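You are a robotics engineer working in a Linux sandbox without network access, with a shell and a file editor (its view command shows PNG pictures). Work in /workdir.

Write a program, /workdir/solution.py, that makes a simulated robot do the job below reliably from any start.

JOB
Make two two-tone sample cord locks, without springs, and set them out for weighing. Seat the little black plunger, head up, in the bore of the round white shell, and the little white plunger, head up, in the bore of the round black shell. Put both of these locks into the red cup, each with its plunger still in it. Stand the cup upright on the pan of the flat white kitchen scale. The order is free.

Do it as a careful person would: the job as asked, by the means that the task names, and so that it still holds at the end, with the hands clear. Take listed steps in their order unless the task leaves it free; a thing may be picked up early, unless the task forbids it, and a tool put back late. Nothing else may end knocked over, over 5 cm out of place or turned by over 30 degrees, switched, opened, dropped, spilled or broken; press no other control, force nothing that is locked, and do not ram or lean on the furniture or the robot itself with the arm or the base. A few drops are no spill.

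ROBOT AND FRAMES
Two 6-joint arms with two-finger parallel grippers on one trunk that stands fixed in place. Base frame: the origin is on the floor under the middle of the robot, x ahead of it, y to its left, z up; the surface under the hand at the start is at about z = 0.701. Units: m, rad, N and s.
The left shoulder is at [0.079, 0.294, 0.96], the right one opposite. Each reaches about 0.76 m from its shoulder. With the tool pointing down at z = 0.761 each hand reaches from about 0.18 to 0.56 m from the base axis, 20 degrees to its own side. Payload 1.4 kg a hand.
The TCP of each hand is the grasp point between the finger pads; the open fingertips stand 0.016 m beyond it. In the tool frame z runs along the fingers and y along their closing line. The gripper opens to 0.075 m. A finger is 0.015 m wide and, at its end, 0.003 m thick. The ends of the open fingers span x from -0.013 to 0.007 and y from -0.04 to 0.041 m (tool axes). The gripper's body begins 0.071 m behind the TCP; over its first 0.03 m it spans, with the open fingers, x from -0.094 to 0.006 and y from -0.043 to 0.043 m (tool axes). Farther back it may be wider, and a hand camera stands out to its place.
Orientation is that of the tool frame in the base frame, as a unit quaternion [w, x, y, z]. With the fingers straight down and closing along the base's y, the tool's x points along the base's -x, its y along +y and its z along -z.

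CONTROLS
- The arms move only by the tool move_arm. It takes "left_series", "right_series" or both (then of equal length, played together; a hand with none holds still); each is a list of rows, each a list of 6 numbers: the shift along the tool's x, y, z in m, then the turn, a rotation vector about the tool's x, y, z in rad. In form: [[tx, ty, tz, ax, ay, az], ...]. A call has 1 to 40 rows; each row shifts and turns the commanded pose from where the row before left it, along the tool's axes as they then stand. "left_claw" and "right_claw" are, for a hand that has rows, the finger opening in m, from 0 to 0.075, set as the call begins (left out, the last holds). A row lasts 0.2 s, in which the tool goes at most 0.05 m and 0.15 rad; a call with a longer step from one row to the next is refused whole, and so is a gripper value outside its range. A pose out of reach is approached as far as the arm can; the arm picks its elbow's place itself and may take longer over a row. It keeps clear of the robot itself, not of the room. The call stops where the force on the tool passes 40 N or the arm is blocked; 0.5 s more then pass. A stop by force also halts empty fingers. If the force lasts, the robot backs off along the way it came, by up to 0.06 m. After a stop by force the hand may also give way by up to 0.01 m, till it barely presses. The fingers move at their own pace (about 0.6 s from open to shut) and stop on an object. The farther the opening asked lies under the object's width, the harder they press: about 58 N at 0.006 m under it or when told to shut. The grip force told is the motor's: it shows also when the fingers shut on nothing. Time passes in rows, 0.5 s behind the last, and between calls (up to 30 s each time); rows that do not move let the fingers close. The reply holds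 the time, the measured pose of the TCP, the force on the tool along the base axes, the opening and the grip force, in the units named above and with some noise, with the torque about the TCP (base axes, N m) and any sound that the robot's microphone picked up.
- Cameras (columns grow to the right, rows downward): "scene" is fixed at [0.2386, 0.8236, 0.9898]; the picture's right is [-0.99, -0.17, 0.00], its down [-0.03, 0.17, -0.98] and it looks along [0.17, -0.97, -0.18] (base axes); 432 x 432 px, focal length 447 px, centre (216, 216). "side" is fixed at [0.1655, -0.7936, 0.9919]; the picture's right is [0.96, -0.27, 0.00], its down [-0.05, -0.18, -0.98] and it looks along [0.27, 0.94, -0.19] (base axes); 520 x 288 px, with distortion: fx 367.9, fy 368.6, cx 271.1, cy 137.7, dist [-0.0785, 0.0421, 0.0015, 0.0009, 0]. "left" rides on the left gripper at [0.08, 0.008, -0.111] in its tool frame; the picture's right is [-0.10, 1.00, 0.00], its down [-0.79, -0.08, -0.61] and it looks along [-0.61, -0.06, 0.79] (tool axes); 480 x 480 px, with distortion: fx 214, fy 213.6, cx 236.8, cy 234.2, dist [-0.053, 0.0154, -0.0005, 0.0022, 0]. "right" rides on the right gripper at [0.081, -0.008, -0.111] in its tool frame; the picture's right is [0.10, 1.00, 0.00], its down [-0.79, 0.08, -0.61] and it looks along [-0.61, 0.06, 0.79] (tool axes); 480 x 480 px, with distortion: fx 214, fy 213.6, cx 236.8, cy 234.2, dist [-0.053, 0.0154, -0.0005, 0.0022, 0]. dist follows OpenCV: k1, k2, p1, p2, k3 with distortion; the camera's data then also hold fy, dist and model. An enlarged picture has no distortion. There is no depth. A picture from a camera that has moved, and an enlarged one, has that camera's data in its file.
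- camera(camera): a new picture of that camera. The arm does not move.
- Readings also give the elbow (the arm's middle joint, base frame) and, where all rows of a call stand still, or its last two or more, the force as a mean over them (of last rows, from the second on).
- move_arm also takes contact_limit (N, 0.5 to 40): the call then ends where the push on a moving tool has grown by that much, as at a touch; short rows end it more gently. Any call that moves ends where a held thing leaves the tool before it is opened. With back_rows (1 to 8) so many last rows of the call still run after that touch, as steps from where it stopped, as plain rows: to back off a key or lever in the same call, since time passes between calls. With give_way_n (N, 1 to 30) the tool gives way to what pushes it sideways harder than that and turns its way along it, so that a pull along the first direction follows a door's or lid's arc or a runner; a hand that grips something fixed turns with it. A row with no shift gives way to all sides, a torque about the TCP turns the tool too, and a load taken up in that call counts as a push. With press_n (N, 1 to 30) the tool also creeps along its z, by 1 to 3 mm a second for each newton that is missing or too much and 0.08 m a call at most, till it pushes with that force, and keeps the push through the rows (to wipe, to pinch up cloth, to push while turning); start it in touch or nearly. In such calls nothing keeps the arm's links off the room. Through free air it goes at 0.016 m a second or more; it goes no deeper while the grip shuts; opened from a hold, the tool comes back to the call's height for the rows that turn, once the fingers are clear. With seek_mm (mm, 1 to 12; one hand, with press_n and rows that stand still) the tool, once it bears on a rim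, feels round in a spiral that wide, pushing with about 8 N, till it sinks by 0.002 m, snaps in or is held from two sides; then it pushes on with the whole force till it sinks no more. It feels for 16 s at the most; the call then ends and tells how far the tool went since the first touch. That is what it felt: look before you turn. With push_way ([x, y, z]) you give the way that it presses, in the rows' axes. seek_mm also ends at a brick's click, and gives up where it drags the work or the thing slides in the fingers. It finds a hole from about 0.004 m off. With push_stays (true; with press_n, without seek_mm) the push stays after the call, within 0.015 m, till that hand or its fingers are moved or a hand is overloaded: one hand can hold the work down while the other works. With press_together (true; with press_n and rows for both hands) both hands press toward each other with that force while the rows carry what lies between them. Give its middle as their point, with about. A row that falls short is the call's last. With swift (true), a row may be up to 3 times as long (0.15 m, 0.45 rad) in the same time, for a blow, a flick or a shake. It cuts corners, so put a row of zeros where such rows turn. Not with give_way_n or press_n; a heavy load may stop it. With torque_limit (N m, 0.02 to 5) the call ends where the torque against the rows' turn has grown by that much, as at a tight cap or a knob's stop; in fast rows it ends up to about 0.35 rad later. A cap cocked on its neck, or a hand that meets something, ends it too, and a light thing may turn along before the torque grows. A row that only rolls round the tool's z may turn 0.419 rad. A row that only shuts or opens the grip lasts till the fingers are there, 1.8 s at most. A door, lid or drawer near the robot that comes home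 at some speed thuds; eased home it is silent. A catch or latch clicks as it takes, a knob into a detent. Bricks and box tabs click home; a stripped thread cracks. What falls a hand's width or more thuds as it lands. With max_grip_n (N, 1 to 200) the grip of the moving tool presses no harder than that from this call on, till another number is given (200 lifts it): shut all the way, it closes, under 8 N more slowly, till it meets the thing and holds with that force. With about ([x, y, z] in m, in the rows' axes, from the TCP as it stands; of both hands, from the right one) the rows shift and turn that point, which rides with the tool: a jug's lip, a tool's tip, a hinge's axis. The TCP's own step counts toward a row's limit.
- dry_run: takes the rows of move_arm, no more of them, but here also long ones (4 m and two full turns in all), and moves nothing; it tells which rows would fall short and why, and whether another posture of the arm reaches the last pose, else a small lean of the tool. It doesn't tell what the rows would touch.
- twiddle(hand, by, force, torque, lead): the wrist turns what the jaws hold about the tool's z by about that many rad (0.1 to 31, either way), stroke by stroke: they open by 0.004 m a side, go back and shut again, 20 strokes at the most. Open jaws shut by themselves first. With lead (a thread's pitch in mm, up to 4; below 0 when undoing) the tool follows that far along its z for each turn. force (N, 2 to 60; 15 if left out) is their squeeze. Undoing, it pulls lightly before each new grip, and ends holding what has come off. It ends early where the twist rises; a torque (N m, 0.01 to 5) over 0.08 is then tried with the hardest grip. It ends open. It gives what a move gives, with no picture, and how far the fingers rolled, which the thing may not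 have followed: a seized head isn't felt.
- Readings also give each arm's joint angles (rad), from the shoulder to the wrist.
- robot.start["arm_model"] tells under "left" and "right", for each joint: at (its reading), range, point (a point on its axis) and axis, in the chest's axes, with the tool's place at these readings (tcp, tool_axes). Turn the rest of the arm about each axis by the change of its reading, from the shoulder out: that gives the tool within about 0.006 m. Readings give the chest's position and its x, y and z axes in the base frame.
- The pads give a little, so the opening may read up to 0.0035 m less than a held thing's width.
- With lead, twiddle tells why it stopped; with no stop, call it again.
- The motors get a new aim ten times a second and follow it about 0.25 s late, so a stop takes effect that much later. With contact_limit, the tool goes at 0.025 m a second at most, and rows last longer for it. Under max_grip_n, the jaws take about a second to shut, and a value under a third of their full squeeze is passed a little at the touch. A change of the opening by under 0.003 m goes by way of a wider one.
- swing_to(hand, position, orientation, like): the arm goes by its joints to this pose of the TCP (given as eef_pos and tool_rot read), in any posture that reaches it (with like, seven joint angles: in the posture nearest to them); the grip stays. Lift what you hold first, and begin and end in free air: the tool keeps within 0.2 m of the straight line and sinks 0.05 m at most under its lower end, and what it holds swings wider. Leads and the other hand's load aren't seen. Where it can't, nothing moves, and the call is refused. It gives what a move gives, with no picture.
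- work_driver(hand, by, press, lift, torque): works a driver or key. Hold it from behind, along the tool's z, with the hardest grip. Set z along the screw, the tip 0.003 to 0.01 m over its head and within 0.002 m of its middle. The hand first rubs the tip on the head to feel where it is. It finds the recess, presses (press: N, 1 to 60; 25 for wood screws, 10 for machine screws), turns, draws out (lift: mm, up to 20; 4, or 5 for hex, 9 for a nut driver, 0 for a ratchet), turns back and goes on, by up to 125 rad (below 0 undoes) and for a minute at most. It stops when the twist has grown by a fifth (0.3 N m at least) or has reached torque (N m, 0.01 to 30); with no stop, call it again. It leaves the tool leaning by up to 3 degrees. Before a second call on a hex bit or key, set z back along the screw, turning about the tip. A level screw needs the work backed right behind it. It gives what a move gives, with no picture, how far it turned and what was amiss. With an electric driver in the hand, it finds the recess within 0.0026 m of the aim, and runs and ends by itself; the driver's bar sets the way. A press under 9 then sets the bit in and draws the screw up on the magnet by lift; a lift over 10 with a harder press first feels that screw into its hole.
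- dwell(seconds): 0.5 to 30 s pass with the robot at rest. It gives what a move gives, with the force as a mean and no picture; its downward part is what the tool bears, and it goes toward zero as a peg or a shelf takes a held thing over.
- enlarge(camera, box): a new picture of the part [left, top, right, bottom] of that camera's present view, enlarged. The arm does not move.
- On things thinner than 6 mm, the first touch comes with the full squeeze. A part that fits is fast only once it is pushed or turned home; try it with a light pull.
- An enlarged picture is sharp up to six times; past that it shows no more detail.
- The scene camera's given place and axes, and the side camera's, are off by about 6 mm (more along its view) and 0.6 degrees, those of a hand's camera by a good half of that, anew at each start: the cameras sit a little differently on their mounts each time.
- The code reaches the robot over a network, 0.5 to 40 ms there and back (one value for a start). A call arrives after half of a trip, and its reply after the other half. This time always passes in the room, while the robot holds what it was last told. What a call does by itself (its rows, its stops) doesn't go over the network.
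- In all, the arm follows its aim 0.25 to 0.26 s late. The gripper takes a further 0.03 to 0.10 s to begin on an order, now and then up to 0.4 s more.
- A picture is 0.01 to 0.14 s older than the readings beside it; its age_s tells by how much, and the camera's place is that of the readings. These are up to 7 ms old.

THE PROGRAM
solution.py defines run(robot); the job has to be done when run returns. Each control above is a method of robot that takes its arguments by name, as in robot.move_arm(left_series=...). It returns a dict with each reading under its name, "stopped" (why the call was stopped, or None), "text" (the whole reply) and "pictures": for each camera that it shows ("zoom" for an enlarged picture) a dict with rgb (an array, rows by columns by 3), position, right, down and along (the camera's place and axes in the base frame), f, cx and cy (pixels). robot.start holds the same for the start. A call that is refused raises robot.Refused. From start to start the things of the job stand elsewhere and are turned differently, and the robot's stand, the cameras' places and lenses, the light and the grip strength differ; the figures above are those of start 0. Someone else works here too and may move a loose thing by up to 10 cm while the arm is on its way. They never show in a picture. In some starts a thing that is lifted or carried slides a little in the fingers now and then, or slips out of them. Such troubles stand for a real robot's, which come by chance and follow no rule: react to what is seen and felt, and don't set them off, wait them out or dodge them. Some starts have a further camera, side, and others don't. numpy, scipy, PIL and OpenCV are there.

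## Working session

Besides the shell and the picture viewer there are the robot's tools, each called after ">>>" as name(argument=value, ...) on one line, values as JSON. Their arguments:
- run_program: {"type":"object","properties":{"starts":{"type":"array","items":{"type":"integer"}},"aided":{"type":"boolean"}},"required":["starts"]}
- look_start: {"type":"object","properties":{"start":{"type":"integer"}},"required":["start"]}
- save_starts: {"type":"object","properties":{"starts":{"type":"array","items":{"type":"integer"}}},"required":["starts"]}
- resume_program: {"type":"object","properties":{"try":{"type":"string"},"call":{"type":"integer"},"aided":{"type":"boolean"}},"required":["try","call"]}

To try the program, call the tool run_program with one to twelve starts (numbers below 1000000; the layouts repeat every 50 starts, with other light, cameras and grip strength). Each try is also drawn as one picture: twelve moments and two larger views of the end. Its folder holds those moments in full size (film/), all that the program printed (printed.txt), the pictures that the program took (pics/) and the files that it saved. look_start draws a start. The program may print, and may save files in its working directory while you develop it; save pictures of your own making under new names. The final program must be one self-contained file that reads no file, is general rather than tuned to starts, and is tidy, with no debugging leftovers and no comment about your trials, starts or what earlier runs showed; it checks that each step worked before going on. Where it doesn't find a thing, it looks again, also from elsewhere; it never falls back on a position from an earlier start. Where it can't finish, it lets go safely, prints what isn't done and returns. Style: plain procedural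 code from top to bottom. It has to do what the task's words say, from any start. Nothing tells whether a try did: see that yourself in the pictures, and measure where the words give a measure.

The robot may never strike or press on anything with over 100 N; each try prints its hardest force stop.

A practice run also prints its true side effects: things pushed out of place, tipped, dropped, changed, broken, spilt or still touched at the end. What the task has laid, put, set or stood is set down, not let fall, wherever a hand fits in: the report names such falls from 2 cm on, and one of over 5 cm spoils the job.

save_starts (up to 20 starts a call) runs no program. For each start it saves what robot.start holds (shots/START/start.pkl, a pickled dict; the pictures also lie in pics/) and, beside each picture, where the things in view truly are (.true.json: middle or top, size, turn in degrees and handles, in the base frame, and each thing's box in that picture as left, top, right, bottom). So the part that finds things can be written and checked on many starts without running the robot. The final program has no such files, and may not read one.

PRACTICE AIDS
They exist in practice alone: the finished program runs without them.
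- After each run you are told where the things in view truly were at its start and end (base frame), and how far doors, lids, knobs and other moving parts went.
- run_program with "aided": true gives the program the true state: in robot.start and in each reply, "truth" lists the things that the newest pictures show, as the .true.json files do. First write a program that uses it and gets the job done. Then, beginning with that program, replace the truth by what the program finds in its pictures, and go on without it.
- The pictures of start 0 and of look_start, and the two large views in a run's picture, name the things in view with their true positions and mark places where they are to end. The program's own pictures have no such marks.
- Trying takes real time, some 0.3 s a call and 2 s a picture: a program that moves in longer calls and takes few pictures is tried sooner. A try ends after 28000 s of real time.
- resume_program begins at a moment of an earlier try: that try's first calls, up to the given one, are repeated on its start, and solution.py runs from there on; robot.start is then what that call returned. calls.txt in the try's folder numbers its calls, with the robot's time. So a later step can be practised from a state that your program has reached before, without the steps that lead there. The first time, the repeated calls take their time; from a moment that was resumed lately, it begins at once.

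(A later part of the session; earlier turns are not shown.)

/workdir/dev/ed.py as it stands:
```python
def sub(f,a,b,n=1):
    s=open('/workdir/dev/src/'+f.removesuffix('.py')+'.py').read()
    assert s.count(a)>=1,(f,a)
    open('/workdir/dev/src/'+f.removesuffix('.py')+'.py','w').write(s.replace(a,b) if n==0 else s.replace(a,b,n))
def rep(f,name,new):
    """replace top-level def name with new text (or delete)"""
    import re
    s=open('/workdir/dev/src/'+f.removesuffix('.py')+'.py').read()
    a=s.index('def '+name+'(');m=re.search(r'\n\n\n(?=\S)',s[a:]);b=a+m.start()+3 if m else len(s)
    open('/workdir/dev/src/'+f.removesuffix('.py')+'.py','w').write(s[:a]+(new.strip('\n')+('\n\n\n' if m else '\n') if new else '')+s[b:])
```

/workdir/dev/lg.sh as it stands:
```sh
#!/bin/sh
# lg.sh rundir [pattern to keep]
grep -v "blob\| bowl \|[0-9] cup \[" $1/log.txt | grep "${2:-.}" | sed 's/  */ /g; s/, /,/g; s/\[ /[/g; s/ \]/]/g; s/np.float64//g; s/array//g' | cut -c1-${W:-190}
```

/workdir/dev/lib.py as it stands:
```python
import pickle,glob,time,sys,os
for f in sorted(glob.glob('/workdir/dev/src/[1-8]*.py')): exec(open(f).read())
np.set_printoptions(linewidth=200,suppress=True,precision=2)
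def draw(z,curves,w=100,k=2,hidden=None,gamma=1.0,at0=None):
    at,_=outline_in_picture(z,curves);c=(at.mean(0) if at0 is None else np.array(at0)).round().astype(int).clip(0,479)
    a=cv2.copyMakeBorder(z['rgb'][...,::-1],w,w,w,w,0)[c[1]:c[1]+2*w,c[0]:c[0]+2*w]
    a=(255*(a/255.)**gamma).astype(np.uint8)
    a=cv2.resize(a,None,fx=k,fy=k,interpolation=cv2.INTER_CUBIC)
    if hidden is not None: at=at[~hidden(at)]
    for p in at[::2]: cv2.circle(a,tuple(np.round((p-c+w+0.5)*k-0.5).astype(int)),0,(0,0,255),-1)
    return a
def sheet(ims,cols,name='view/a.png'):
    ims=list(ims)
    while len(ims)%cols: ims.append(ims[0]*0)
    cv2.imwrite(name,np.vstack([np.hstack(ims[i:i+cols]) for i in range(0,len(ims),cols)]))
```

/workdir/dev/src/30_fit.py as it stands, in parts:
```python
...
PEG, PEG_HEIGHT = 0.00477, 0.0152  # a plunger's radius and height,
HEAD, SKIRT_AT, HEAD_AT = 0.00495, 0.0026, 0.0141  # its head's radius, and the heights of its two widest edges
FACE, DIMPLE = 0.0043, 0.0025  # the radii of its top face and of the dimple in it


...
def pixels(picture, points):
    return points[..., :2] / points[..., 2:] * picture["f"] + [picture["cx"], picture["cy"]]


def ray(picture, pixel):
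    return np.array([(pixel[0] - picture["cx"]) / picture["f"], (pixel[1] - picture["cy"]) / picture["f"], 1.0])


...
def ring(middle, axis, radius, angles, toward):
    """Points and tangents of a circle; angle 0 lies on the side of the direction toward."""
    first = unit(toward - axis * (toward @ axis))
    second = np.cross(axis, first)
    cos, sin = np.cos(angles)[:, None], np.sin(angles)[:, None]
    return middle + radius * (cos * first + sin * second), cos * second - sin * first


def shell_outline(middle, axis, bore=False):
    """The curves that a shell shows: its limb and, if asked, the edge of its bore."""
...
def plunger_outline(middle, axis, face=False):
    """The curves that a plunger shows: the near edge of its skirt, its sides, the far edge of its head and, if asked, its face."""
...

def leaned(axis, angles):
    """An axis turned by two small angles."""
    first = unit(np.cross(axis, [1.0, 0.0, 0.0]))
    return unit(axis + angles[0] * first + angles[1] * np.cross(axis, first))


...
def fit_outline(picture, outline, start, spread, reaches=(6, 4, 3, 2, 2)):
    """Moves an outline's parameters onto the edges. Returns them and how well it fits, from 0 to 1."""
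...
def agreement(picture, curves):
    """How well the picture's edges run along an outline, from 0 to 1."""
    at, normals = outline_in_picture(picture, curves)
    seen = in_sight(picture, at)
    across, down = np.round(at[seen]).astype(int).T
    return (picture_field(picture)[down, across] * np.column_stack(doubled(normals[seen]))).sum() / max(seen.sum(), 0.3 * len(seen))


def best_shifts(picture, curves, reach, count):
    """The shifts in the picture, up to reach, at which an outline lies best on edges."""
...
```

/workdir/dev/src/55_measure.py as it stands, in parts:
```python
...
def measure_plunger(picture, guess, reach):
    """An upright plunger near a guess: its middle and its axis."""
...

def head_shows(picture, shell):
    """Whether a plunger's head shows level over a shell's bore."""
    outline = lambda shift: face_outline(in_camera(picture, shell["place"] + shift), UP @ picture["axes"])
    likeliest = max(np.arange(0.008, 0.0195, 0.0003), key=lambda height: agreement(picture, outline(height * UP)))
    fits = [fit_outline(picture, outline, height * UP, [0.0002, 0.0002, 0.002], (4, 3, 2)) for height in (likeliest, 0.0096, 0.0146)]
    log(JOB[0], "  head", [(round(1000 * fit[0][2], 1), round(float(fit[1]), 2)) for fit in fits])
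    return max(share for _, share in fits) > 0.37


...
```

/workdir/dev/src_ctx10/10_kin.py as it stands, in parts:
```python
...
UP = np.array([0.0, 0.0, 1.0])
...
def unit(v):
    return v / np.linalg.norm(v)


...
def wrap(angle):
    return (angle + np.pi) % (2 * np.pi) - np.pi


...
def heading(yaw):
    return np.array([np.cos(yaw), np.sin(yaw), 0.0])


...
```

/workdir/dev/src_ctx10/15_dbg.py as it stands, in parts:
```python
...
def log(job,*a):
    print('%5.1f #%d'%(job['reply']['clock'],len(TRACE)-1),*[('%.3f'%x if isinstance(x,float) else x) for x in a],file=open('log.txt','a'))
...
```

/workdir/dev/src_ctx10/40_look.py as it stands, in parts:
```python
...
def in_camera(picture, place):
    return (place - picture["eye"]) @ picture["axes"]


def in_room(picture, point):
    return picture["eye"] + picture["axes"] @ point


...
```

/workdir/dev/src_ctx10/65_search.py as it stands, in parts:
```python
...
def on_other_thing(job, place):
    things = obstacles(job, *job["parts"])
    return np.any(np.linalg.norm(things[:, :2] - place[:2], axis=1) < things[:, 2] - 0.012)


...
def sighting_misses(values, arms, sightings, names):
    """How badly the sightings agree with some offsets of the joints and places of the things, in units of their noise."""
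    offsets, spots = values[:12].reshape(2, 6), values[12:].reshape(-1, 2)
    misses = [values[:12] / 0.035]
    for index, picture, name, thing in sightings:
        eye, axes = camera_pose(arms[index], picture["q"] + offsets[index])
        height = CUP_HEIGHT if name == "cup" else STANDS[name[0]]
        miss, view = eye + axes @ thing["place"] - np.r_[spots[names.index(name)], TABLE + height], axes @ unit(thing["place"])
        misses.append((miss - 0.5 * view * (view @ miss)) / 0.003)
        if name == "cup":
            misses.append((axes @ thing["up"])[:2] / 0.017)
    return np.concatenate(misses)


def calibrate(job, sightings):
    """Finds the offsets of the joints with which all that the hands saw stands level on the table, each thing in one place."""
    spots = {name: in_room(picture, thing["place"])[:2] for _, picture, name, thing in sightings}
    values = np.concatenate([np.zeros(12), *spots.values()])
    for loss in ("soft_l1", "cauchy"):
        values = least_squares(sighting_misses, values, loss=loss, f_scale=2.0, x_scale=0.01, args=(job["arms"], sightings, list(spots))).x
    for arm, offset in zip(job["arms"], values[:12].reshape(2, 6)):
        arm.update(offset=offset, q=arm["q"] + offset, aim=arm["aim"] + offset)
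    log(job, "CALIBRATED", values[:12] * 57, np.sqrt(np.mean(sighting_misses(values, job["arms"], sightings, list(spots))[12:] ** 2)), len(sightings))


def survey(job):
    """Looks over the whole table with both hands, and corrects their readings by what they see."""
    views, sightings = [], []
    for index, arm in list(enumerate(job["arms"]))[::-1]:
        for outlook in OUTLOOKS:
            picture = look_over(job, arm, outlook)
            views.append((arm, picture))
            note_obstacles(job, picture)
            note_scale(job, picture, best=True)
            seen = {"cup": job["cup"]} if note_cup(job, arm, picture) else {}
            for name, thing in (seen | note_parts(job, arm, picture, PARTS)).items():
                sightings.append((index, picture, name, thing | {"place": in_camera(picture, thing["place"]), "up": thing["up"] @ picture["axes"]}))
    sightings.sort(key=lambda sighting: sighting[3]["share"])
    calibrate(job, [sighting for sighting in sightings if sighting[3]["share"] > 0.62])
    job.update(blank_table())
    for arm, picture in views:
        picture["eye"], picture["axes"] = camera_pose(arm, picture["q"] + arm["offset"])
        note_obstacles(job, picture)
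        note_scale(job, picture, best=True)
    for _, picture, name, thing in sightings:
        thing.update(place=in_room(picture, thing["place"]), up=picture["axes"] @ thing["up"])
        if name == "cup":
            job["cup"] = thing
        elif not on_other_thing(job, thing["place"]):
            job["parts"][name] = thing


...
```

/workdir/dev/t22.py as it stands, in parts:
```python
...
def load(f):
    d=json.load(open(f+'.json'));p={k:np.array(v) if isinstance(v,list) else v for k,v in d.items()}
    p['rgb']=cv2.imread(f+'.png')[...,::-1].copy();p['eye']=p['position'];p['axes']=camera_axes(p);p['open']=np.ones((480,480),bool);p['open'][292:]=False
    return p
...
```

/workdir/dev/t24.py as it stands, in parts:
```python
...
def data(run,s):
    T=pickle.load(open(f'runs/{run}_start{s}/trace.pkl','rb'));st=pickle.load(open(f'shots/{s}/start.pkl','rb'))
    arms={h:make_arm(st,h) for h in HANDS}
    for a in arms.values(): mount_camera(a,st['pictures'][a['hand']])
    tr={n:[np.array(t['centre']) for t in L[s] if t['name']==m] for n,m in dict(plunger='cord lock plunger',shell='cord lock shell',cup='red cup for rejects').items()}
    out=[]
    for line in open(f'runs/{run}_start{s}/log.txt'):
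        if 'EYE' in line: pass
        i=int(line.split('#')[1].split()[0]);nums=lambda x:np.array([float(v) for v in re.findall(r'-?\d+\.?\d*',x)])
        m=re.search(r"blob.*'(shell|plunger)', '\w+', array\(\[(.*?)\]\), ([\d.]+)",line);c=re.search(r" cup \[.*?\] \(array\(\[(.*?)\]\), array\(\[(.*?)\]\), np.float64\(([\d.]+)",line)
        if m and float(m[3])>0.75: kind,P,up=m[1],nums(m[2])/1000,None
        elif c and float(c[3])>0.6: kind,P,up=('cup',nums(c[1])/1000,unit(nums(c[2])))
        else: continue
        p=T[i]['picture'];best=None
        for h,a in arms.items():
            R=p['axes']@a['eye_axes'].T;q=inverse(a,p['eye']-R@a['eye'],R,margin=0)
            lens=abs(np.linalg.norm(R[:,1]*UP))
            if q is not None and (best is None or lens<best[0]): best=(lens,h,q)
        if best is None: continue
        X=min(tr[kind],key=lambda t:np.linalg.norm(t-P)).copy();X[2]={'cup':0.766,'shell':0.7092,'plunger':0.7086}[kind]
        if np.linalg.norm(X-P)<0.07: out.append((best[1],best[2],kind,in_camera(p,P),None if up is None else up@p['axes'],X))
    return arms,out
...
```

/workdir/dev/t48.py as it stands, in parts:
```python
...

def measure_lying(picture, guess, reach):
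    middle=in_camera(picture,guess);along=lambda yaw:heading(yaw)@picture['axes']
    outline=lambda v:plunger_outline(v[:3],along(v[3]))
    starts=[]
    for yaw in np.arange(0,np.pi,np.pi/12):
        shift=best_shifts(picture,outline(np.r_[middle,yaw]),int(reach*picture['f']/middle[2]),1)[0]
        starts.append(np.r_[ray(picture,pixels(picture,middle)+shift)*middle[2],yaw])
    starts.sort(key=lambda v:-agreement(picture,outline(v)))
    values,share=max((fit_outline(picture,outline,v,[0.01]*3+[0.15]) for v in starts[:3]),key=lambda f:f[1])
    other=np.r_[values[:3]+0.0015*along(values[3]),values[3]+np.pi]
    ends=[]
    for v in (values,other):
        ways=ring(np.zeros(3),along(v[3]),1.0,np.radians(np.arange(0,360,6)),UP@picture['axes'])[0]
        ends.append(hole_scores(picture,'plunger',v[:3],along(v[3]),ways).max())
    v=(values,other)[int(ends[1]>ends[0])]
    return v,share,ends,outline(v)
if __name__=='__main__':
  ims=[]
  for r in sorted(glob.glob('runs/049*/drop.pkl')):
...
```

```bash
cd /workdir; W=150 dev/lg.sh runs/052_start181 "SEAT\|SHIFT\|over \|PUSH\|FILL\|SEARCH\|LOST\|STUCK\|NO WAY\|STOP\|SNAP\|grip\|MOVE\|LET GO\|CALIB\|HAND\|set down"
```

```text
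 30.1 #22 CALIBRATED [3.53 1. 0.05 -2.31 -0.3 -1.2 7.25 -0.08 -0.94 -2.36 -0.77 -29.7] 4.559 9
 30.1 #22 SEAT black [('shell','black'),('plunger','white')] 4.907 8.637 left 0.700
 30.1 #22 SHIFT ('plunger','white') [0.33 0.07 0.7] 3.387 left 0.700
 71.6 #22 HAND left [0.42 0.07 0.7] [([3.2,3.4,-4.2]),([3.3,3.4,-4.1]),([3.3,3.5,-4.5])]
 71.6 #22 over left ('plunger','white') 0.090 2.321 [0.47 -0.05 0.71 -1.61 0.7 0.]
 76.7 #24 over left ('plunger','white') 0.040 3.334 [0.46 -0.05 0.71 -1.77 0.7 0.]
 88.2 #28 grip 8.900
 91.0 #29 set down ('plunger','white') [0.33 0.07 0.71 -0.86 0.7 0.]
103.3 #29 SEAT black [('shell','black'),('plunger','white')] 0.000 5.697 left 0.500
103.3 #29 SHIFT ('shell','black') [0.41 0.09 0.7] 1.425 left 0.700
103.3 #29 over left ('shell','black') 0.090 0.436 [0.62 0.11 0.71 -0.33 0.7 0.]
136.4 #30 over left ('shell','black') 0.040 0.604 [0.63 0.1 0.71 -0.34 0.7 0.]
148.6 #35 grip 18.100
151.3 #36 set down ('shell','black') [0.41 0.09 0.71 -0.54 0.7 0.]
163.5 #36 SEAT black [('shell','black'),('plunger','white')] 0.000 0.165 left 0.100
163.5 #36 over left ('shell','black') 0.040 0.045 [0.42 0.09 0.71 -0.54 0.1 0.]
169.1 #37 over left ('plunger','white') 0.040 0.000 [0.33 0.07 0.71 -0.71 0.1 0.]
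171.7 #38 SEAT black [] 0.000 0.325 left 0.100
171.7 #38 over left ('plunger','white') 0.040 0.205 [0.33 0.07 0.71 -1.16 0.1 0.]
187.5 #42 grip 8.800
190.2 #43 over left ('shell','black') 0.040 0.158 [0.42 0.08 0.71 -0.09 0.1 0.]
208.2 #51 LET GO 
208.2 #51 PUSH ('shell','black') 0.184 left 0.100
208.2 #51 over left ('shell','black') 0.040 0.064 [0.42 0.08 0.71 -0.54 0.1 0.]
223.2 #56 SNAPPED True 
224.9 #56 FILL black 2.145 right 0.550
240.0 #56 HAND right [0.34 0.02 0.7] [([-1.5,-4.4,-3.9]),([-1.6,-4.4,-3.7]),([-1.5,-4.4,-4.1])]
240.0 #56 over right ('shell','black') 0.090 0.022 [0.42 0.08 0.71 0.81 0.55 0.]
243.3 #60 MOVED ('shell','black') [-48.83 67.9 0.]
243.3 #60 over right ('shell','black') 0.040 0.233 [0.37 0.15 0.71 0.96 0.55 0.]
248.9 #62 over right ('shell','black') 0.090 0.233 [0.37 0.15 0.71 0.96 0.55 0.]
253.2 #64 SEARCH ('shell','black')
269.9 #72 FILL black 2.149 right 0.550
274.2 #72 over right ('shell','black') 0.090 0.031 [0.42 0.09 0.71 0.81 0.55 0.]
279.2 #75 SEARCH ('shell','black')
337.5 #109 FILL black 1.935 right 0.550
337.5 #109 over right ('shell','black') 0.090 0.002 [0.32 0.15 0.71 1.05 0.55 0.]
342.4 #111 SEARCH ('shell','black')
396.2 #141 FILL black 4.363 right 0.550
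396.2 #141 over right ('shell','black') 0.090 4.859 [0.62 -0.05 0.71 0.57 0.55 0.]
410.7 #145 SEARCH ('shell','black')
474.7 #181 MOVE CUP [0.36 0.05 0.7] 0.572 right [0.55 -0.12 0.75 0.59 0.5 -0.16] [0.33 0.07 0.75 1.01 0.5 -0.16]
487.2 #183 MOVE CUP [0.36 0.05 0.7] 0.762 right [0.57 -0.19 0.75 -0.16 0.5 0.16] [0.39 0.02 0.75 0.71 0.5 0.16]
500.8 #185 MOVE CUP [0.36 0.05 0.7] 0.781 right [0.54 -0.13 0.75 1.19 0.3 -0.16] [0.33 0.07 0.75 1.01 0.3 -0.16]
515.5 #186 SEARCH cup
529.8 #190 SEAT white [('shell','white'),('plunger','black')] 6.831 10.716 left 0.700
529.8 #190 SHIFT ('plunger','black') [0.32 0.01 0.7] 3.459 left 0.700
529.8 #190 over left ('plunger','black') 0.090 2.472 [0.41 -0.07 0.71 -0.8 0.7 0.]
562.8 #191 over left ('plunger','black') 0.040 0.354 [0.4 -0.07 0.71 -1.13 0.7 0.]
575.1 #195 grip 9.000
577.8 #196 set down ('plunger','black') [0.32 0.01 0.71 -0.84 0.7 0.]
589.9 #196 SEAT white [('shell','white'),('plunger','black')] 0.035 8.244 left 0.700
589.9 #196 SHIFT ('shell','white') [0.4 0.01 0.7] 3.194 right 0.700
623.8 #196 over right ('shell','white') 0.090 1.976 [0.62 -0.01 0.71 0.48 0.7 0.]
628.7 #199 MOVED ('shell','white') [-41.84 80.98 0.]
628.7 #199 over right ('shell','white') 0.040 2.524 [0.58 0.08 0.71 0.63 0.7 0.]
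633.3 #202 over right ('shell','white') 0.090 2.524 [0.58 0.08 0.71 0.63 0.7 0.]
637.9 #205 SEARCH ('shell','white')
645.9 #206 SEAT white [('shell','white'),('plunger','black')] 0.121 1.424 left 0.200
660.0 #206 over left ('shell','white') 0.090 0.744 [0.5 0.1 0.71 -0.42 0.2 0.]
663.9 #207 over left ('plunger','black') 0.040 0.000 [0.32 0.01 0.71 -0.84 0.2 0.]
668.5 #208 over left ('plunger','black') 0.040 0.329 [0.32 0.01 0.71 -1.73 0.2 0.]
672.0 #209 SEARCH ('shell','white')
680.2 #212 SEAT white [('shell','white')] 0.042 8.427 left 0.700
680.2 #212 SHIFT ('shell','white') [0.4 0.01 0.7] 3.187 right 0.700
713.1 #212 over right ('shell','white') 0.090 1.967 [0.62 -0.01 0.71 0.48 0.7 0.]
718.0 #215 SEARCH ('shell','white')
764.5 #238 SEAT white [('shell','white')] 0.121 2.404 left 0.300
777.0 #238 over left ('shell','white') 0.090 1.124 [0.55 0.13 0.71 -0.34 0.3 0.]
781.5 #239 SEARCH ('shell','white')
795.3 #242 SEAT white [('shell','white')] 0.121 1.412 left 0.200
805.5 #242 over left ('shell','white') 0.090 0.732 [0.5 0.1 0.71 -0.43 0.2 0.]
809.2 #243 SEARCH ('shell','white')
823.3 #247 SEAT white [('shell','white')] 0.121 1.374 left 0.200
835.5 #247 over left ('shell','white') 0.090 0.694 [0.5 0.1 0.71 -0.43 0.2 0.]
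839.4 #248 SEARCH ('shell','white')
863.1 #258 SEAT white [('shell','white')] 0.121 2.283 left 0.300
874.6 #258 over left ('shell','white') 0.090 1.003 [0.55 0.12 0.71 -0.35 0.3 0.]
879.1 #259 SEARCH ('shell','white')
```

```bash
cd /workdir; head -60 runs/052_start181/log.txt | sed 's/  */ /g; s/np.float64//g; s/array//g' | cut -c1-170; grep -H CALIB runs/05[02]*/log.txt runs/048*/log.txt | sed 's/  */ /g; s/log.txt.*CALIBRATED//' | cut -c6-150
```

```text
 3.8 #-1 bowl 0.329 [] 290
 3.8 #-1 scale 0.101 [ 0.6 -0.54 0.72] -1.357
 3.8 #0 blob [356. 169. 709.] None
 3.8 #1 blob [ 541. -183. 709.] ('shell', 'white', ([ 529., -182., 725.]), 0.72, 0.55)
 3.8 #2 blob [ 593. -184. 709.] None
 3.8 #3 blob [ 501. -184. 709.] None
 9.9 #3 bowl 0.327 [] 290
 9.9 #3 scale 0.509 [ 0.59 -0.28 0.72] -1.602
 9.9 #4 cup [642. -90. 766.] None
 9.9 #5 cup [556. 158. 766.] None
 9.9 #6 blob [511. -1. 709.] None
 9.9 #7 blob [450. -31. 709.] ('plunger', 'black', ([443., -37., 724.]), 0.76, 0.41)
 9.9 #8 blob [679. 63. 709.] None
 9.9 #9 blob [ 505. -310. 709.] None
 9.9 #10 blob [ 506. -199. 709.] None
 9.9 #11 blob [ 505. -236. 709.] None
 9.9 #12 blob [ 505. -282. 709.] None
 9.9 #13 blob [ 505. -254. 709.] None
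 9.9 #14 blob [ 505. -215. 709.] None
 24.5 #14 bowl 0.228 [] 379
 24.5 #14 scale 0.422 [ 0.56 -0.27 0.72] -1.567
 24.5 #15 blob [296. 159. 709.] None
 24.5 #16 blob [424. -35. 709.] ('plunger', 'black', ([421., -32., 715.]), 0.79, 0.3)
 24.5 #17 blob [623. 152. 709.] ('shell', 'black', ([623., 154., 712.]), 0.88, 0.3)
 30.1 #17 bowl 0.444 [[0.744, -0.134]] 379
 30.1 #17 scale 0.206 [ 0.84 -0.18 0.72] -0.762
 30.1 #18 cup [592. -94. 766.] (([ 598.47, -100.88, 765.6 ]), ([ 1.44, 0.39, 56.98]), (0.88))
 30.1 #19 blob [482. -19. 709.] ('plunger', 'white', ([481., -17., 712.]), 0.68, 0.9)
 30.1 #20 blob [625. 39. 709.] ('shell', 'white', ([629., 37., 707.]), 0.74, 0.8)
 30.1 #21 blob [428. -43. 709.] ('plunger', 'black', ([427., -40., 715.]), 0.79, 0.32)
 30.1 #22 blob [625. 149. 709.] ('shell', 'black', ([625., 149., 713.]), 0.83, 0.29)
 30.1 #22 CALIBRATED [ 3.53 1. 0.05 -2.31 -0.3 -1.2 7.25 -0.08 -0.94 -2.36 -0.77 -29.7 ] 4.559 9
 30.1 #22 bowl 0.304 [] 299
 30.1 #22 scale 0.150 [ 0.8 -0.29 0.72] -0.972
 30.1 #22 bowl 0.362 [] 303
 30.1 #22 scale 0.133 [ 0.64 -0.11 0.72] 0.533
 30.1 #22 bowl 0.217 [] 389
 30.1 #22 scale 0.410 [ 0.53 -0.31 0.72] -1.637
 30.1 #22 bowl 0.435 [[0.72, -0.188]] 389
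 30.1 #22 scale 0.220 [ 0.82 -0.24 0.72] -0.832
 30.1 #22 SEAT black [('shell', 'black'), ('plunger', 'white')] 4.907 8.637 left 0.700
 30.1 #22 SHIFT ('plunger', 'white') [0.33 0.07 0.7 ] 3.387 left 0.700
 71.6 #22 HAND left [0.42 0.07 0.7 ] [([ 3.2, 3.4, -4.2]), ([ 3.3, 3.4, -4.1]), ([ 3.3, 3.5, -4.5])]
 71.6 #22 over left ('plunger', 'white') 0.090 2.321 [ 0.47 -0.05 0.71 -1.61 0.7 0. ]
 76.7 #23 hole plunger 4.300 21 rel -67
 76.7 #23 bowl 0.268 [[0.72, -0.188]] 240
 76.7 #24 cup [ 560. -120. 766.] (([ 570.7 , -149.05, 758.68]), ([ 0.3 , 0.85, 56.99]), (0.92))
 76.7 #24 over left ('plunger', 'white') 0.040 3.334 [ 0.46 -0.05 0.71 -1.77 0.7 0. ]
 80.4 #25 hole plunger 5.200 18 rel -60
 80.4 #25 miss [ 5.56 -1.99 51.07] [ 0.11 2.55 56.94] 0.625
 82.0 #26 hole plunger 3.400 24 rel -55
 82.0 #26 miss [4.11 0.46 5.37] [ 0.38 0.91 56.99] 0.618
 83.3 #27 hole plunger 2.700 24 rel -55
 83.3 #27 miss [ 1.44 -1.07 1.03] [ 0.15 0.45 57. ] 0.618
 85.4 #28 hole plunger 3.700 24 rel -54
 85.4 #28 miss [ 0.97 -1.14 -0.06] [ 0.26 0.3 57. ] 0.630
 88.2 #28 grip 8.900
 91.0 #29 held [-0.65 0. 14.21] [-0.76 -0.41 13.95 -2.82] 0.568
 91.0 #29 set down ('plunger', 'white') [ 0.33 0.07 0.71 -0.86 0.7 0. ]
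 96.1 #29 sank 7.499 [331.66 68.37 717.23]
050_start127/ [ 0.79 0.3 -0.24 -1.35 0.68 0.04 1.19 0.14 -0.45 -2.58 0.05 -2.46] 0.579 14
050_start15/ [ 0.03 0.52 0.39 -0.5 -0.92 -0.73 -1.3 0.87 -0.46 -2.87 -2.7 2.19] 0.625 10
050_start16/ [ 0.15 -0.32 0.3 0.84 0.36 -4.65 -1.36 1.09 0.01 -0.62 0.95 1.58] 17.269 9
050_start231/ [ 1.09 -0.9 0.59 -0.61 -0.36 -1.14 -2.65 1.06 0.56 3.19 -1.13 0.24] 0.665 10
050_start37/ [ 1.2 -0.3 -0.09 -0.77 2.78 -1.33 0.88 0.65 0.08 -2.1 0.1 -1.46] 0.348 11
050_start38/ [ 1.02 0.46 -0.23 -2.69 2.63 -1.07 1.49 0.83 0.29 -1.73 1.3 -1.24] 0.409 9
050_start39/ [-0.35 -1.02 -0.07 0.68 -0.09 0.36 -0.82 0.9 0.2 -1.56 -0.58 0.42] 0.614 11
050_start40/ [ 0.03 -0.2 0.4 -1.4 0.11 3.87 -0.9 0.44 0.48 0.23 4.14 -0.67] 0.394 8
050_start41/ [-0.9 0.34 0.35 2.36 1.06 1.13 0.98 -0. 0.89 1.03 -0.55 -0.77] 0.605 10
050_start42/ [ 0.5 0.4 0.5 -1.93 1.1 -0.04 -1.8 1.45 0.46 0.31 0.54 0.95] 0.781 9
050_start43/ [ 0.06 0.12 1.14 1.38 1.2 -0.52 0.38 0.5 1.06 0.47 0.98 -0.84] 0.623 15
050_start44/ [ 0.86 -0.05 0.25 -4.54 0.51 -1.23 -1.14 1.4 0.42 -0.63 0.44 -0.24] 0.681 8
052_start122/ [-0.03 -0.15 0.64 -0.22 1.8 -0.35 -0.25 0.12 0.5 -0.1 -1.97 -1.98] 0.320 10
052_start128/ [ 1.87 -0.08 0.52 -4.82 -0.19 3.58 -1.92 1.25 0.24 0.98 1.08 0.25] 0.534 11
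052_start177/ [-0.13 0.68 -0.04 -1.51 -0.11 0.21 0.9 -0.45 -0.44 -1.99 -0.63 -2.46] 0.390 12
052_start181/ [ 3.53 1. 0.05 -2.31 -0.3 -1.2 7.25 -0.08 -0.94 -2.36 -0.77 -29.7 ] 4.559 9
052_start42/ [ 0.63 0.37 0.59 -1.9 1.08 -0.36 -1.8 1.74 0.54 0.01 0.17 0.64] 0.294 9
052_start45/ [ 0.85 -0.61 0.54 1.89 1.66 0.53 -0.53 1.19 0.62 1.19 2.26 0.57] 0.495 7
052_start46/ [-0.45 1.2 0.38 -1.75 0.56 0.72 0.44 -0.67 -0.22 -1.41 -0.09 -0.58] 0.497 12
052_start47/ [ 0.04 -0.23 0.69 1.2 -0.18 0.93 -0.36 0.94 1.07 1.45 1.32 0.86] 0.431 10
052_start48/ [-0.22 -0.13 0.51 -1.1 2.23 2.63 -0.98 0.43 -0.29 0.39 1.47 0.22] 9.578 11
052_start49/ [-0.68 0.83 0.34 0.61 -1.3 1.38 0.01 0.14 0.01 -0.29 -1.16 0.98] 0.270 8
048_start131/ [ 0.46 -0.07 0.45 -1.43 -0.18 -1.35 -1.82 1.18 0.86 2.3 -2.06 0.56] 0.560 9
048_start21/ [-0.2 0.66 0.29 -0.51 0.75 0.6 1.22 0.14 0.4 -2.16 2.73 -1.79] 0.414 11
048_start23/ [ 0.68 0.02 0.14 -2.47 0.21 -0.95 0.3 0.49 0.44 -0.55 0.51 -1.84] 0.346 11
048_start24/ [ 0.02 -0.59 0.96 1.41 1.26 -2.11 -0.99 -0.48 0.42 3.71 -0.63 -1.54] 0.938 10
048_start25/ [-0.48 -0.02 0.15 0.27 2.41 0.93 -0.02 0.28 -0.17 -2.93 -1.18 0.22] 0.394 11
048_start26/ [ 0.45 -0.25 0.57 -0.12 0.66 -2.31 -1.9 0.96 0.56 1.03 -0.71 0.21] 0.708 10
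048_start28/ [ 0.91 -0.22 0.2 -3.85 -0.47 3.67 -1.47 0.3 0.38 2.02 0.77 -0.16] 0.570 11
048_start29/ [ 1.32 0.25 0.42 -3.73 2.11 -0.23 -0.85 0.19 -0.34 0.05 0.9 -0.09] 0.843 10
048_start30/ [-0.54 0.69 0.51 0.27 0.6 -2.29 0.88 0.4 0.43 -3.43 0.11 1.38] 0.674 11
048_start32/ [ 1.64 -0.24 0.53 -2.48 0.42 -0.75 -0.5 0.97 0.4 -0.5 2.06 -1.7 ] 0.457 10
```

```bash
cd /workdir; cat > /tmp/e4.py <<'EOF'
exec(open('/workdir/dev/ed.py').read())
sub('65_search','''    misses = [values[:12] / 0.035]
''','''    misses = [np.zeros(0)]
''')
sub('65_search','''    return np.concatenate(misses)
''','''    return np.r_[values[:12] / 0.035, 2 * np.arcsinh(np.concatenate(misses) / 2)]  # a stray sighting counts for little
''')
sub('65_search','''    values = np.concatenate([np.zeros(12), *spots.values()])
    for loss in ("soft_l1", "cauchy"):
        values = least_squares(sighting_misses, values, loss=loss, f_scale=2.0, x_scale=0.01, args=(job["arms"], sightings, list(spots))).x
''','''    values = least_squares(sighting_misses, np.concatenate([np.zeros(12), *spots.values()]), x_scale=0.01, args=(job["arms"], sightings, list(spots))).x
''')
sub('65_search','''    sightings.sort(key=lambda sighting: sighting[3]["share"])
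''','''    sightings = [(index, picture, name, thing) for index, picture, name, thing in sightings
                 if name == "cup" or not on_other_thing(job, in_room(picture, thing["place"]))]
    sightings.sort(key=lambda sighting: sighting[3]["share"])
''')
EOF
python3 /tmp/e4.py; python3 - <<'EOF'
import glob,re
import numpy as np
for r in sorted(glob.glob('/workdir/runs/05[02]*'))+sorted(glob.glob('/workdir/runs/048*')):
    L=[l for l in open(r+'/log.txt') if ' bowl ' in l]
    s=[float(l.split('bowl')[1].split()[0]) for l in L]
    last=L[7].split('bowl')[1].strip()[6:]
    print(r[14:],np.round(s[4:8],2),last,'later',np.round(sorted(s[8:]),2)[-9:])
EOF
```

```text
050_start127 [0.4  0.51 0.22 0.36] [[0.786, -0.11199999999999999]] 508 later [0.17 0.27 0.27 0.28 0.3  0.32 0.34 0.5 ]
050_start15 [0.71 0.36 0.25 0.76] [[0.53, 0.22999999999999998], [0.552, 0.246]] 511 later [0.16 0.17 0.17 0.17 0.17 0.18 0.32 0.36]
050_start16 [0.23 0.36 0.49 0.51] [[0.51, 0.354], [0.53, 0.352]] 659 later [0.13 0.18 0.21 0.33 0.37 0.38]
050_start231 [0.3  0.48 0.25 0.5 ] [[0.75, -0.18], [0.738, -0.16399999999999998]] 397 later [0.22 0.22 0.23 0.23 0.24 0.27 0.27 0.29 0.45]
050_start37 [0.32 0.33 0.4  0.67] [[0.518, 0.29800000000000004]] 661 later [0.12 0.15 0.17 0.18 0.18 0.27 0.27 0.35 0.35]
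050_start38 [0.23 0.44 0.46 0.45] [[0.5720000000000001, -0.316], [0.51, 0.352], [0.514, 0.34199999999999997]] 662 later [0.15 0.18 0.19 0.22 0.32 0.36]
050_start39 [0.3  0.37 0.35 0.73] [[0.51, 0.30400000000000005]] 722 later [0.13 0.14 0.14 0.15 0.16 0.24 0.37 0.38]
050_start40 [0.24 0.35 0.28 0.67] [[0.5700000000000001, 0.30000000000000004]] 637 later [0.13 0.14 0.14 0.15 0.15 0.22 0.3  0.32 0.35]
050_start41 [0.35 0.27 0.63 0.59] [[0.44200000000000006, 0.252], [0.45999999999999996, 0.264]] 528 later [0.15 0.16 0.19 0.33 0.38 0.39]
050_start42 [0.31 0.35 0.61 0.52] [[0.45399999999999996, 0.248], [0.45399999999999996, 0.246]] 653 later [0.17 0.19 0.22 0.27 0.29 0.3  0.31 0.33 0.37]
050_start43 [0.23 0.41 0.28 0.67] [[0.6, -0.364], [0.55, 0.30600000000000005]] 548 later [0.05 0.14 0.16 0.17 0.33 0.34]
050_start44 [0.28 0.36 0.47 0.39] [[0.516, 0.352]] 634 later [0.1  0.19 0.22 0.26 0.31 0.37]
052_start122 [0.5  0.29 0.57 0.5 ] [[0.45199999999999996, 0.248], [0.45199999999999996, 0.254], [0.45199999999999996, 0.256]] 587 later [0.01 0.05 0.09 0.16 0.2  0.27 0.38 0.39]
052_start128 [0.26 0.32 0.22 0.78] [[0.524, 0.23399999999999999]] 669 later [0.09 0.12 0.13 0.16 0.23 0.27 0.37 0.38 0.38]
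052_start177 [0.36 0.52 0.22 0.27] [[0.788, -0.10999999999999999]] 508 later [0.12 0.22 0.3  0.36 0.52 0.55]
052_start181 [0.3  0.36 0.22 0.44] [[0.72, -0.188]] 389 later [0.26 0.26 0.27 0.27 0.27 0.28 0.29 0.31 0.32]
052_start42 [0.31 0.31 0.6  0.52] [[0.45399999999999996, 0.246], [0.45199999999999996, 0.246]] 627 later [0.2  0.23 0.25 0.27 0.27 0.29 0.33 0.34 0.43]
052_start45 [0.22 0.41 0.3  0.76] [[0.562, -0.364], [0.518, 0.30400000000000005]] 622 later [0.13 0.15 0.2  0.25 0.4  0.4 ]
052_start46 [0.34 0.4  0.28 0.72] [[0.5660000000000001, 0.30600000000000005]] 605 later [0.15 0.16 0.18 0.18 0.23 0.29 0.32 0.34]
052_start47 [0.24 0.34 0.31 0.73] [[0.552, 0.344]] 534 later [0.14 0.14 0.15 0.18 0.26 0.3  0.32 0.34 0.47]
052_start48 [0.27 0.45 0.24 0.73] [[0.58, -0.376], [0.514, 0.30400000000000005]] 710 later [0.15 0.16 0.17 0.17 0.2  0.23 0.24 0.36 0.36]
052_start49 [0.46 0.39 0.36 0.82] [[0.476, 0.278], [0.494, 0.29000000000000004]] 690 later [0.15 0.17 0.19 0.21 0.21 0.23 0.33 0.35 0.35]
048_start131 [0.3  0.46 0.22 0.46] [[0.752, -0.15599999999999997], [0.746, -0.14999999999999997]] 375 later [0.15 0.2  0.2  0.25 0.28 0.28 0.29 0.29 0.4 ]
048_start21 [0.32 0.32 0.29 0.7 ] [[0.55, 0.256]] 502 later [0.14 0.14 0.19 0.23 0.23 0.27 0.37 0.38 0.44]
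048_start23 [0.25 0.37 0.36 0.6 ] [[0.528, 0.29800000000000004]] 705 later [0.16 0.19 0.21 0.23 0.26 0.34 0.37]
048_start24 [0.25 0.36 0.42 0.52] [[0.506, 0.34199999999999997], [0.516, 0.348]] 657 later [0.16 0.18 0.2  0.31 0.37 0.42]
048_start25 [0.63 0.35 0.28 0.76] [[0.51, 0.252], [0.516, 0.262]] 537 later [0.16 0.16 0.18 0.18 0.18 0.23 0.38 0.39 0.39]
048_start26 [0.25 0.44 0.38 0.75] [[0.5760000000000001, -0.384], [0.512, 0.29600000000000004]] 631 later [0.11 0.15 0.16 0.2  0.23 0.27 0.38 0.39]
048_start28 [0.24 0.31 0.22 0.81] [[0.522, 0.238]] 691 later [0.16 0.17 0.17 0.19 0.19 0.26 0.34 0.4  0.47]
048_start29 [0.26 0.4  0.34 0.52] [[0.586, -0.376], [0.516, 0.29800000000000004]] 692 later [0.13 0.16 0.18 0.2  0.2  0.21 0.22 0.35 0.36]
048_start30 [0.31 0.4  0.26 0.71] [[0.616, -0.346], [0.558, 0.30800000000000005]] 636 later [0.17 0.18 0.22 0.24 0.33 0.33]
048_start32 [0.24 0.36 0.35 0.68] [[0.532, 0.28400000000000003]] 701 later [0.15 0.16 0.18 0.2  0.2  0.32 0.36 0.37]
```

```bash
cd /workdir; cat > dev/t67.py <<'EOF'
exec(open('/workdir/dev/lib.py').read())
ims=[]
for r in sorted(glob.glob('runs/049*/drop.pkl')):
    D=pickle.load(open(r,'rb'))
    for d in D:
        if d['k']<2: continue
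        p=d['picture'];g=np.array(d['truth']['centre'])
        at=pixels(p,in_camera(p,g))
        print(r[9:-9],d['name'],d['k'],d['truth']['tilt'],d['truth']['yaw'],np.round(d['stance'],2))
        im=draw(p,shell_outline(in_camera(p,g),UP),w=110,k=1,gamma=0.6,hidden=lambda a:np.ones(len(a),bool));ims.append(im)
sheet(ims,6)
EOF
python3 dev/t67.py
```

```text
start33 ('plunger', 'black') 2 89 150.0 [ 0.35 -0.11  0.75  0.59  0.01  0.  ]
start33 ('plunger', 'black') 3 89 150.0 [ 0.34 -0.1   0.75  1.58  0.2  -0.  ]
start33 ('plunger', 'black') 4 89 150.0 [ 0.35 -0.11  0.75 -0.41 -0.44  0.02]
start33 ('plunger', 'white') 2 89 146.0 [ 0.37 -0.02  0.75  0.74  0.   -0.01]
start33 ('plunger', 'white') 3 89 146.0 [ 0.36 -0.02  0.75  1.73  0.2   0.  ]
start33 ('plunger', 'white') 4 89 146.0 [ 0.37 -0.03  0.75 -0.26 -0.44  0.  ]
start34 ('plunger', 'black') 2 89 48.0 [ 0.33  0.05  0.75 -0.75 -0.   -0.  ]
start34 ('plunger', 'black') 3 89 48.0 [ 0.34  0.05  0.75  0.25  0.2  -0.01]
start34 ('plunger', 'black') 4 89 48.0 [ 0.32  0.04  0.75 -1.74 -0.45 -0.  ]
start34 ('plunger', 'white') 2 89 -52.0 [ 0.35 -0.03  0.75  0.76  0.    0.  ]
start34 ('plunger', 'white') 3 89 -52.0 [ 0.34 -0.03  0.75  1.75  0.2  -0.01]
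start34 ('plunger', 'white') 4 89 -52.0 [ 0.35 -0.04  0.75 -0.24 -0.45 -0.  ]
start35 ('plunger', 'black') 2 89 -53.0 [ 0.4  -0.04  0.75  0.66 -0.    0.  ]
start35 ('plunger', 'black') 3 89 -53.0 [ 0.39 -0.04  0.75  1.64  0.2   0.  ]
start35 ('plunger', 'white') 2 89 125.0 [ 0.33 -0.12  0.75  0.6  -0.   -0.  ]
start35 ('plunger', 'white') 3 89 125.0 [ 0.32 -0.11  0.75  1.6   0.2  -0.01]
start35 ('plunger', 'white') 4 89 125.0 [ 0.33 -0.12  0.74 -0.39 -0.46 -0.  ]
start36 ('plunger', 'black') 2 89 65.0 [ 0.34  0.19  0.75 -0.38  0.01 -0.  ]
start36 ('plunger', 'black') 3 89 65.0 [0.34 0.19 0.75 0.61 0.2  0.  ]
start36 ('plunger', 'black') 4 89 65.0 [ 0.33  0.18  0.75 -1.38 -0.45 -0.  ]
start516 ('plunger', 'black') 2 89 50.0 [ 0.35  0.    0.75  0.81 -0.   -0.  ]
start516 ('plunger', 'black') 3 89 50.0 [ 0.34  0.    0.75  1.81  0.2  -0.01]
start516 ('plunger', 'black') 4 89 50.0 [ 0.35 -0.01  0.75 -0.19 -0.45  0.01]
start516 ('plunger', 'white') 2 89 56.0 [ 0.35  0.08  0.75 -0.65  0.   -0.  ]
start516 ('plunger', 'white') 3 89 56.0 [ 0.35  0.09  0.75  0.34  0.2  -0.01]
start516 ('plunger', 'white') 4 89 56.0 [ 0.34  0.08  0.75 -1.65 -0.45 -0.01]
```

View /workdir/view/a.png

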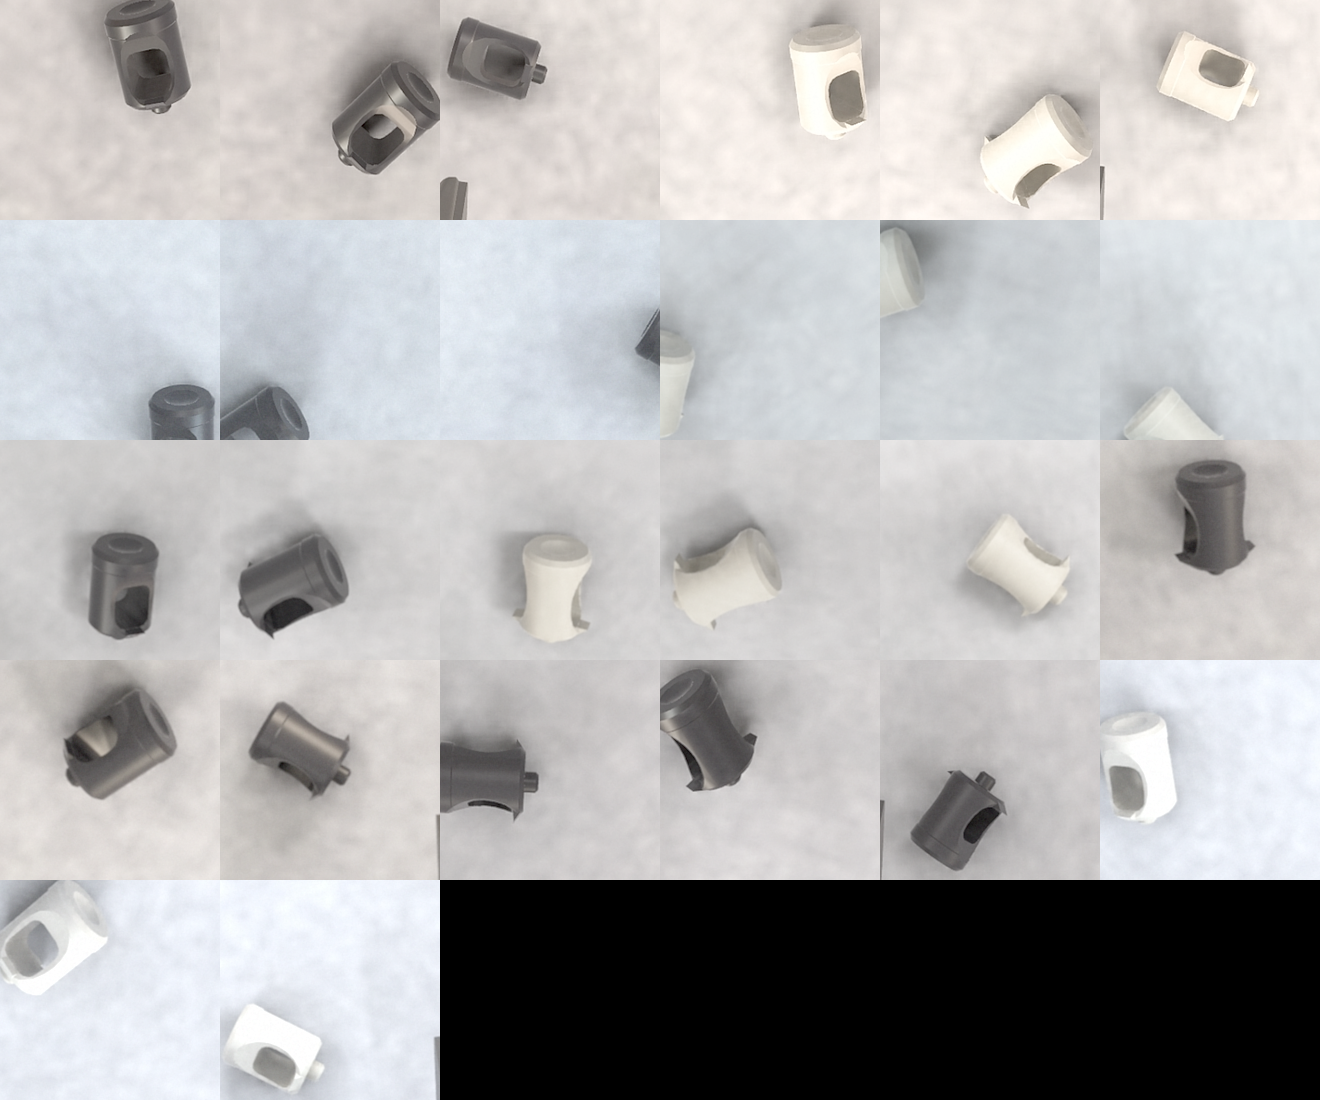

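```bash
cd /workdir; cat > /tmp/e5.py <<'EOF'
exec(open('/workdir/dev/ed.py').read())
sub('30_fit','''FACE, DIMPLE = 0.0043, 0.0025  # the radii of its top face and of the dimple in it
''','''FACE, DIMPLE, PIN = 0.0043, 0.0025, 0.00135  # the radii of its top face, of the dimple in that, and of the pin at its foot
''')
sub('30_fit','''def leaned(''','''def lying_outline(middle, axis):
    """The curves that a plunger shows from any side, with the pin at its foot unless that is hidden."""
    foot, curves = middle - PEG_HEIGHT / 2 * axis, plunger_outline(middle, axis, True)
    if unit(foot) @ axis > -0.45:
        curves.append(ring(foot, axis, PIN, np.linspace(-1.4, 1.4, 14), foot * (foot @ axis)))
        for flank in ring(foot, axis, PIN, np.array([-1.57, 1.57]), foot)[0]:
            curves.append((flank + np.linspace(0.0003, 0.002, 8)[:, None] * axis, np.tile(axis, (8, 1))))
    return curves


def leaned(''')
sub('55_measure','''def head_shows(''','''def measure_lying(picture, guess, reach):
    """A plunger that lies on its side near a guess: its middle and its axis."""
    middle, starts = in_camera(picture, guess), []
    outline = lambda v: lying_outline(v[:3], heading(v[3]) @ picture["axes"])
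    for yaw in np.arange(24) * np.pi / 12:
        shift = best_shifts(picture, outline(np.r_[middle, yaw]), int(reach * picture["f"] / middle[2]), 1)[0]
        starts.append(np.r_[ray(picture, pixels(picture, middle) + shift) * middle[2], yaw])
    starts.sort(key=lambda start: -agreement(picture, outline(start)))
    fits = [fit_outline(picture, outline, start * [size, size, size, 1], [0.01] * 3 + [0.15]) for start in starts[:6] for size in (0.97, 1.03)]
    values, share = max(fits, key=lambda fit: fit[1])
    trace("lying %.2f" % share, picture, outline(values))
    picture["other"] = max([s for v, s in fits if abs(wrap(v[3] - values[3])) > 1], default=0)  # DBG
    if share < 0.0:
        return None
    return {"kind": "plunger", "place": in_room(picture, values[:3]), "up": heading(values[3]), "share": share}


def head_shows(''')
EOF
python3 /tmp/e5.py; cat > dev/t68.py <<'EOF'
exec(open('/workdir/dev/lib.py').read())
def trace(*a): pass
ims=[]
for r in sorted(glob.glob('runs/049*/drop.pkl')):
    o='';D=pickle.load(open(r,'rb'))
    for d in D:
        p=d['picture'];g=np.array(d['truth']['centre'])
        if '34' in r: g=np.r_[measure_lying(p,g,0.028)['place'][:2],g[2]]
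        t=time.time();m=measure_lying(p,g,0.014);t=time.time()-t
        u=measure_plunger(p,g,0.014)
        o+=('\n' if d['k']==0 else '')+'%.2f/%.2f/%.2f y%d z%d | '%(m['share'],p['other'],u['share'] if u else 0,np.degrees(np.arctan2(m['up'][1],m['up'][0])),1000*m['place'][2])
        ims.append(cv2.resize(draw(p,lying_outline(in_camera(p,m['place']),m['up']@p['axes']),w=75,k=1,gamma=0.6),(130,130)))
    print(r[9:-9],o)
print(t);sheet(ims,10)
EOF
python3 dev/t68.py
```

```text
start33 
0.68/0.62/0.53 y53 z708 | 0.63/0.63/0.00 y-126 z700 | 0.57/0.56/0.00 y55 z703 | 0.57/0.49/0.00 y-125 z703 | 0.45/0.44/0.00 y143 z709 | 
0.57/0.55/0.51 y-124 z695 | 0.56/0.52/0.00 y56 z702 | 0.58/0.47/0.00 y56 z701 | 0.50/0.46/0.00 y60 z709 | 0.63/0.52/0.00 y-123 z699 | 
start34 
0.68/0.62/0.61 y-44 z709 | 0.61/0.61/0.53 y-44 z703 | 0.61/0.57/0.53 y135 z700 | 0.50/0.50/0.00 y137 z704 | 0.54/0.45/0.00 y134 z697 | 
0.54/0.54/0.00 y-143 z708 | 0.57/0.54/0.00 y-143 z708 | 0.56/0.52/0.00 y-144 z707 | 0.55/0.43/0.00 y35 z700 | 0.57/0.42/0.00 y-143 z704 | 
start35 
0.64/0.62/0.53 y38 z710 | 0.61/0.54/0.00 y-141 z704 | 0.61/0.51/0.00 y-141 z704 | 0.55/0.44/0.00 y-143 z702 | 
0.49/0.48/0.00 y40 z704 | 0.47/0.45/0.00 y40 z706 | 0.51/0.47/0.00 y-141 z702 | 0.41/0.39/0.00 y42 z708 | 0.48/0.36/0.00 y-144 z695 | 
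start36 
0.60/0.52/0.00 y-26 z714 | 0.51/0.49/0.00 y-26 z709 | 0.44/0.41/0.00 y-25 z706 | 0.52/0.46/0.00 y155 z702 | 0.37/0.36/0.00 y-115 z703 | 
start516 
0.51/0.39/0.00 y-42 z715 | 0.46/0.41/0.00 y-28 z716 | 0.36/0.28/0.00 y-46 z701 | 0.50/0.43/0.00 y-41 z702 | 0.48/0.45/0.00 y-41 z712 | 
0.63/0.56/0.00 y-34 z705 | 0.60/0.59/0.00 y-36 z704 | 0.60/0.50/0.00 y145 z701 | 0.57/0.37/0.00 y145 z703 | 0.56/0.46/0.00 y-35 z706 | 
0.5074427127838135
```

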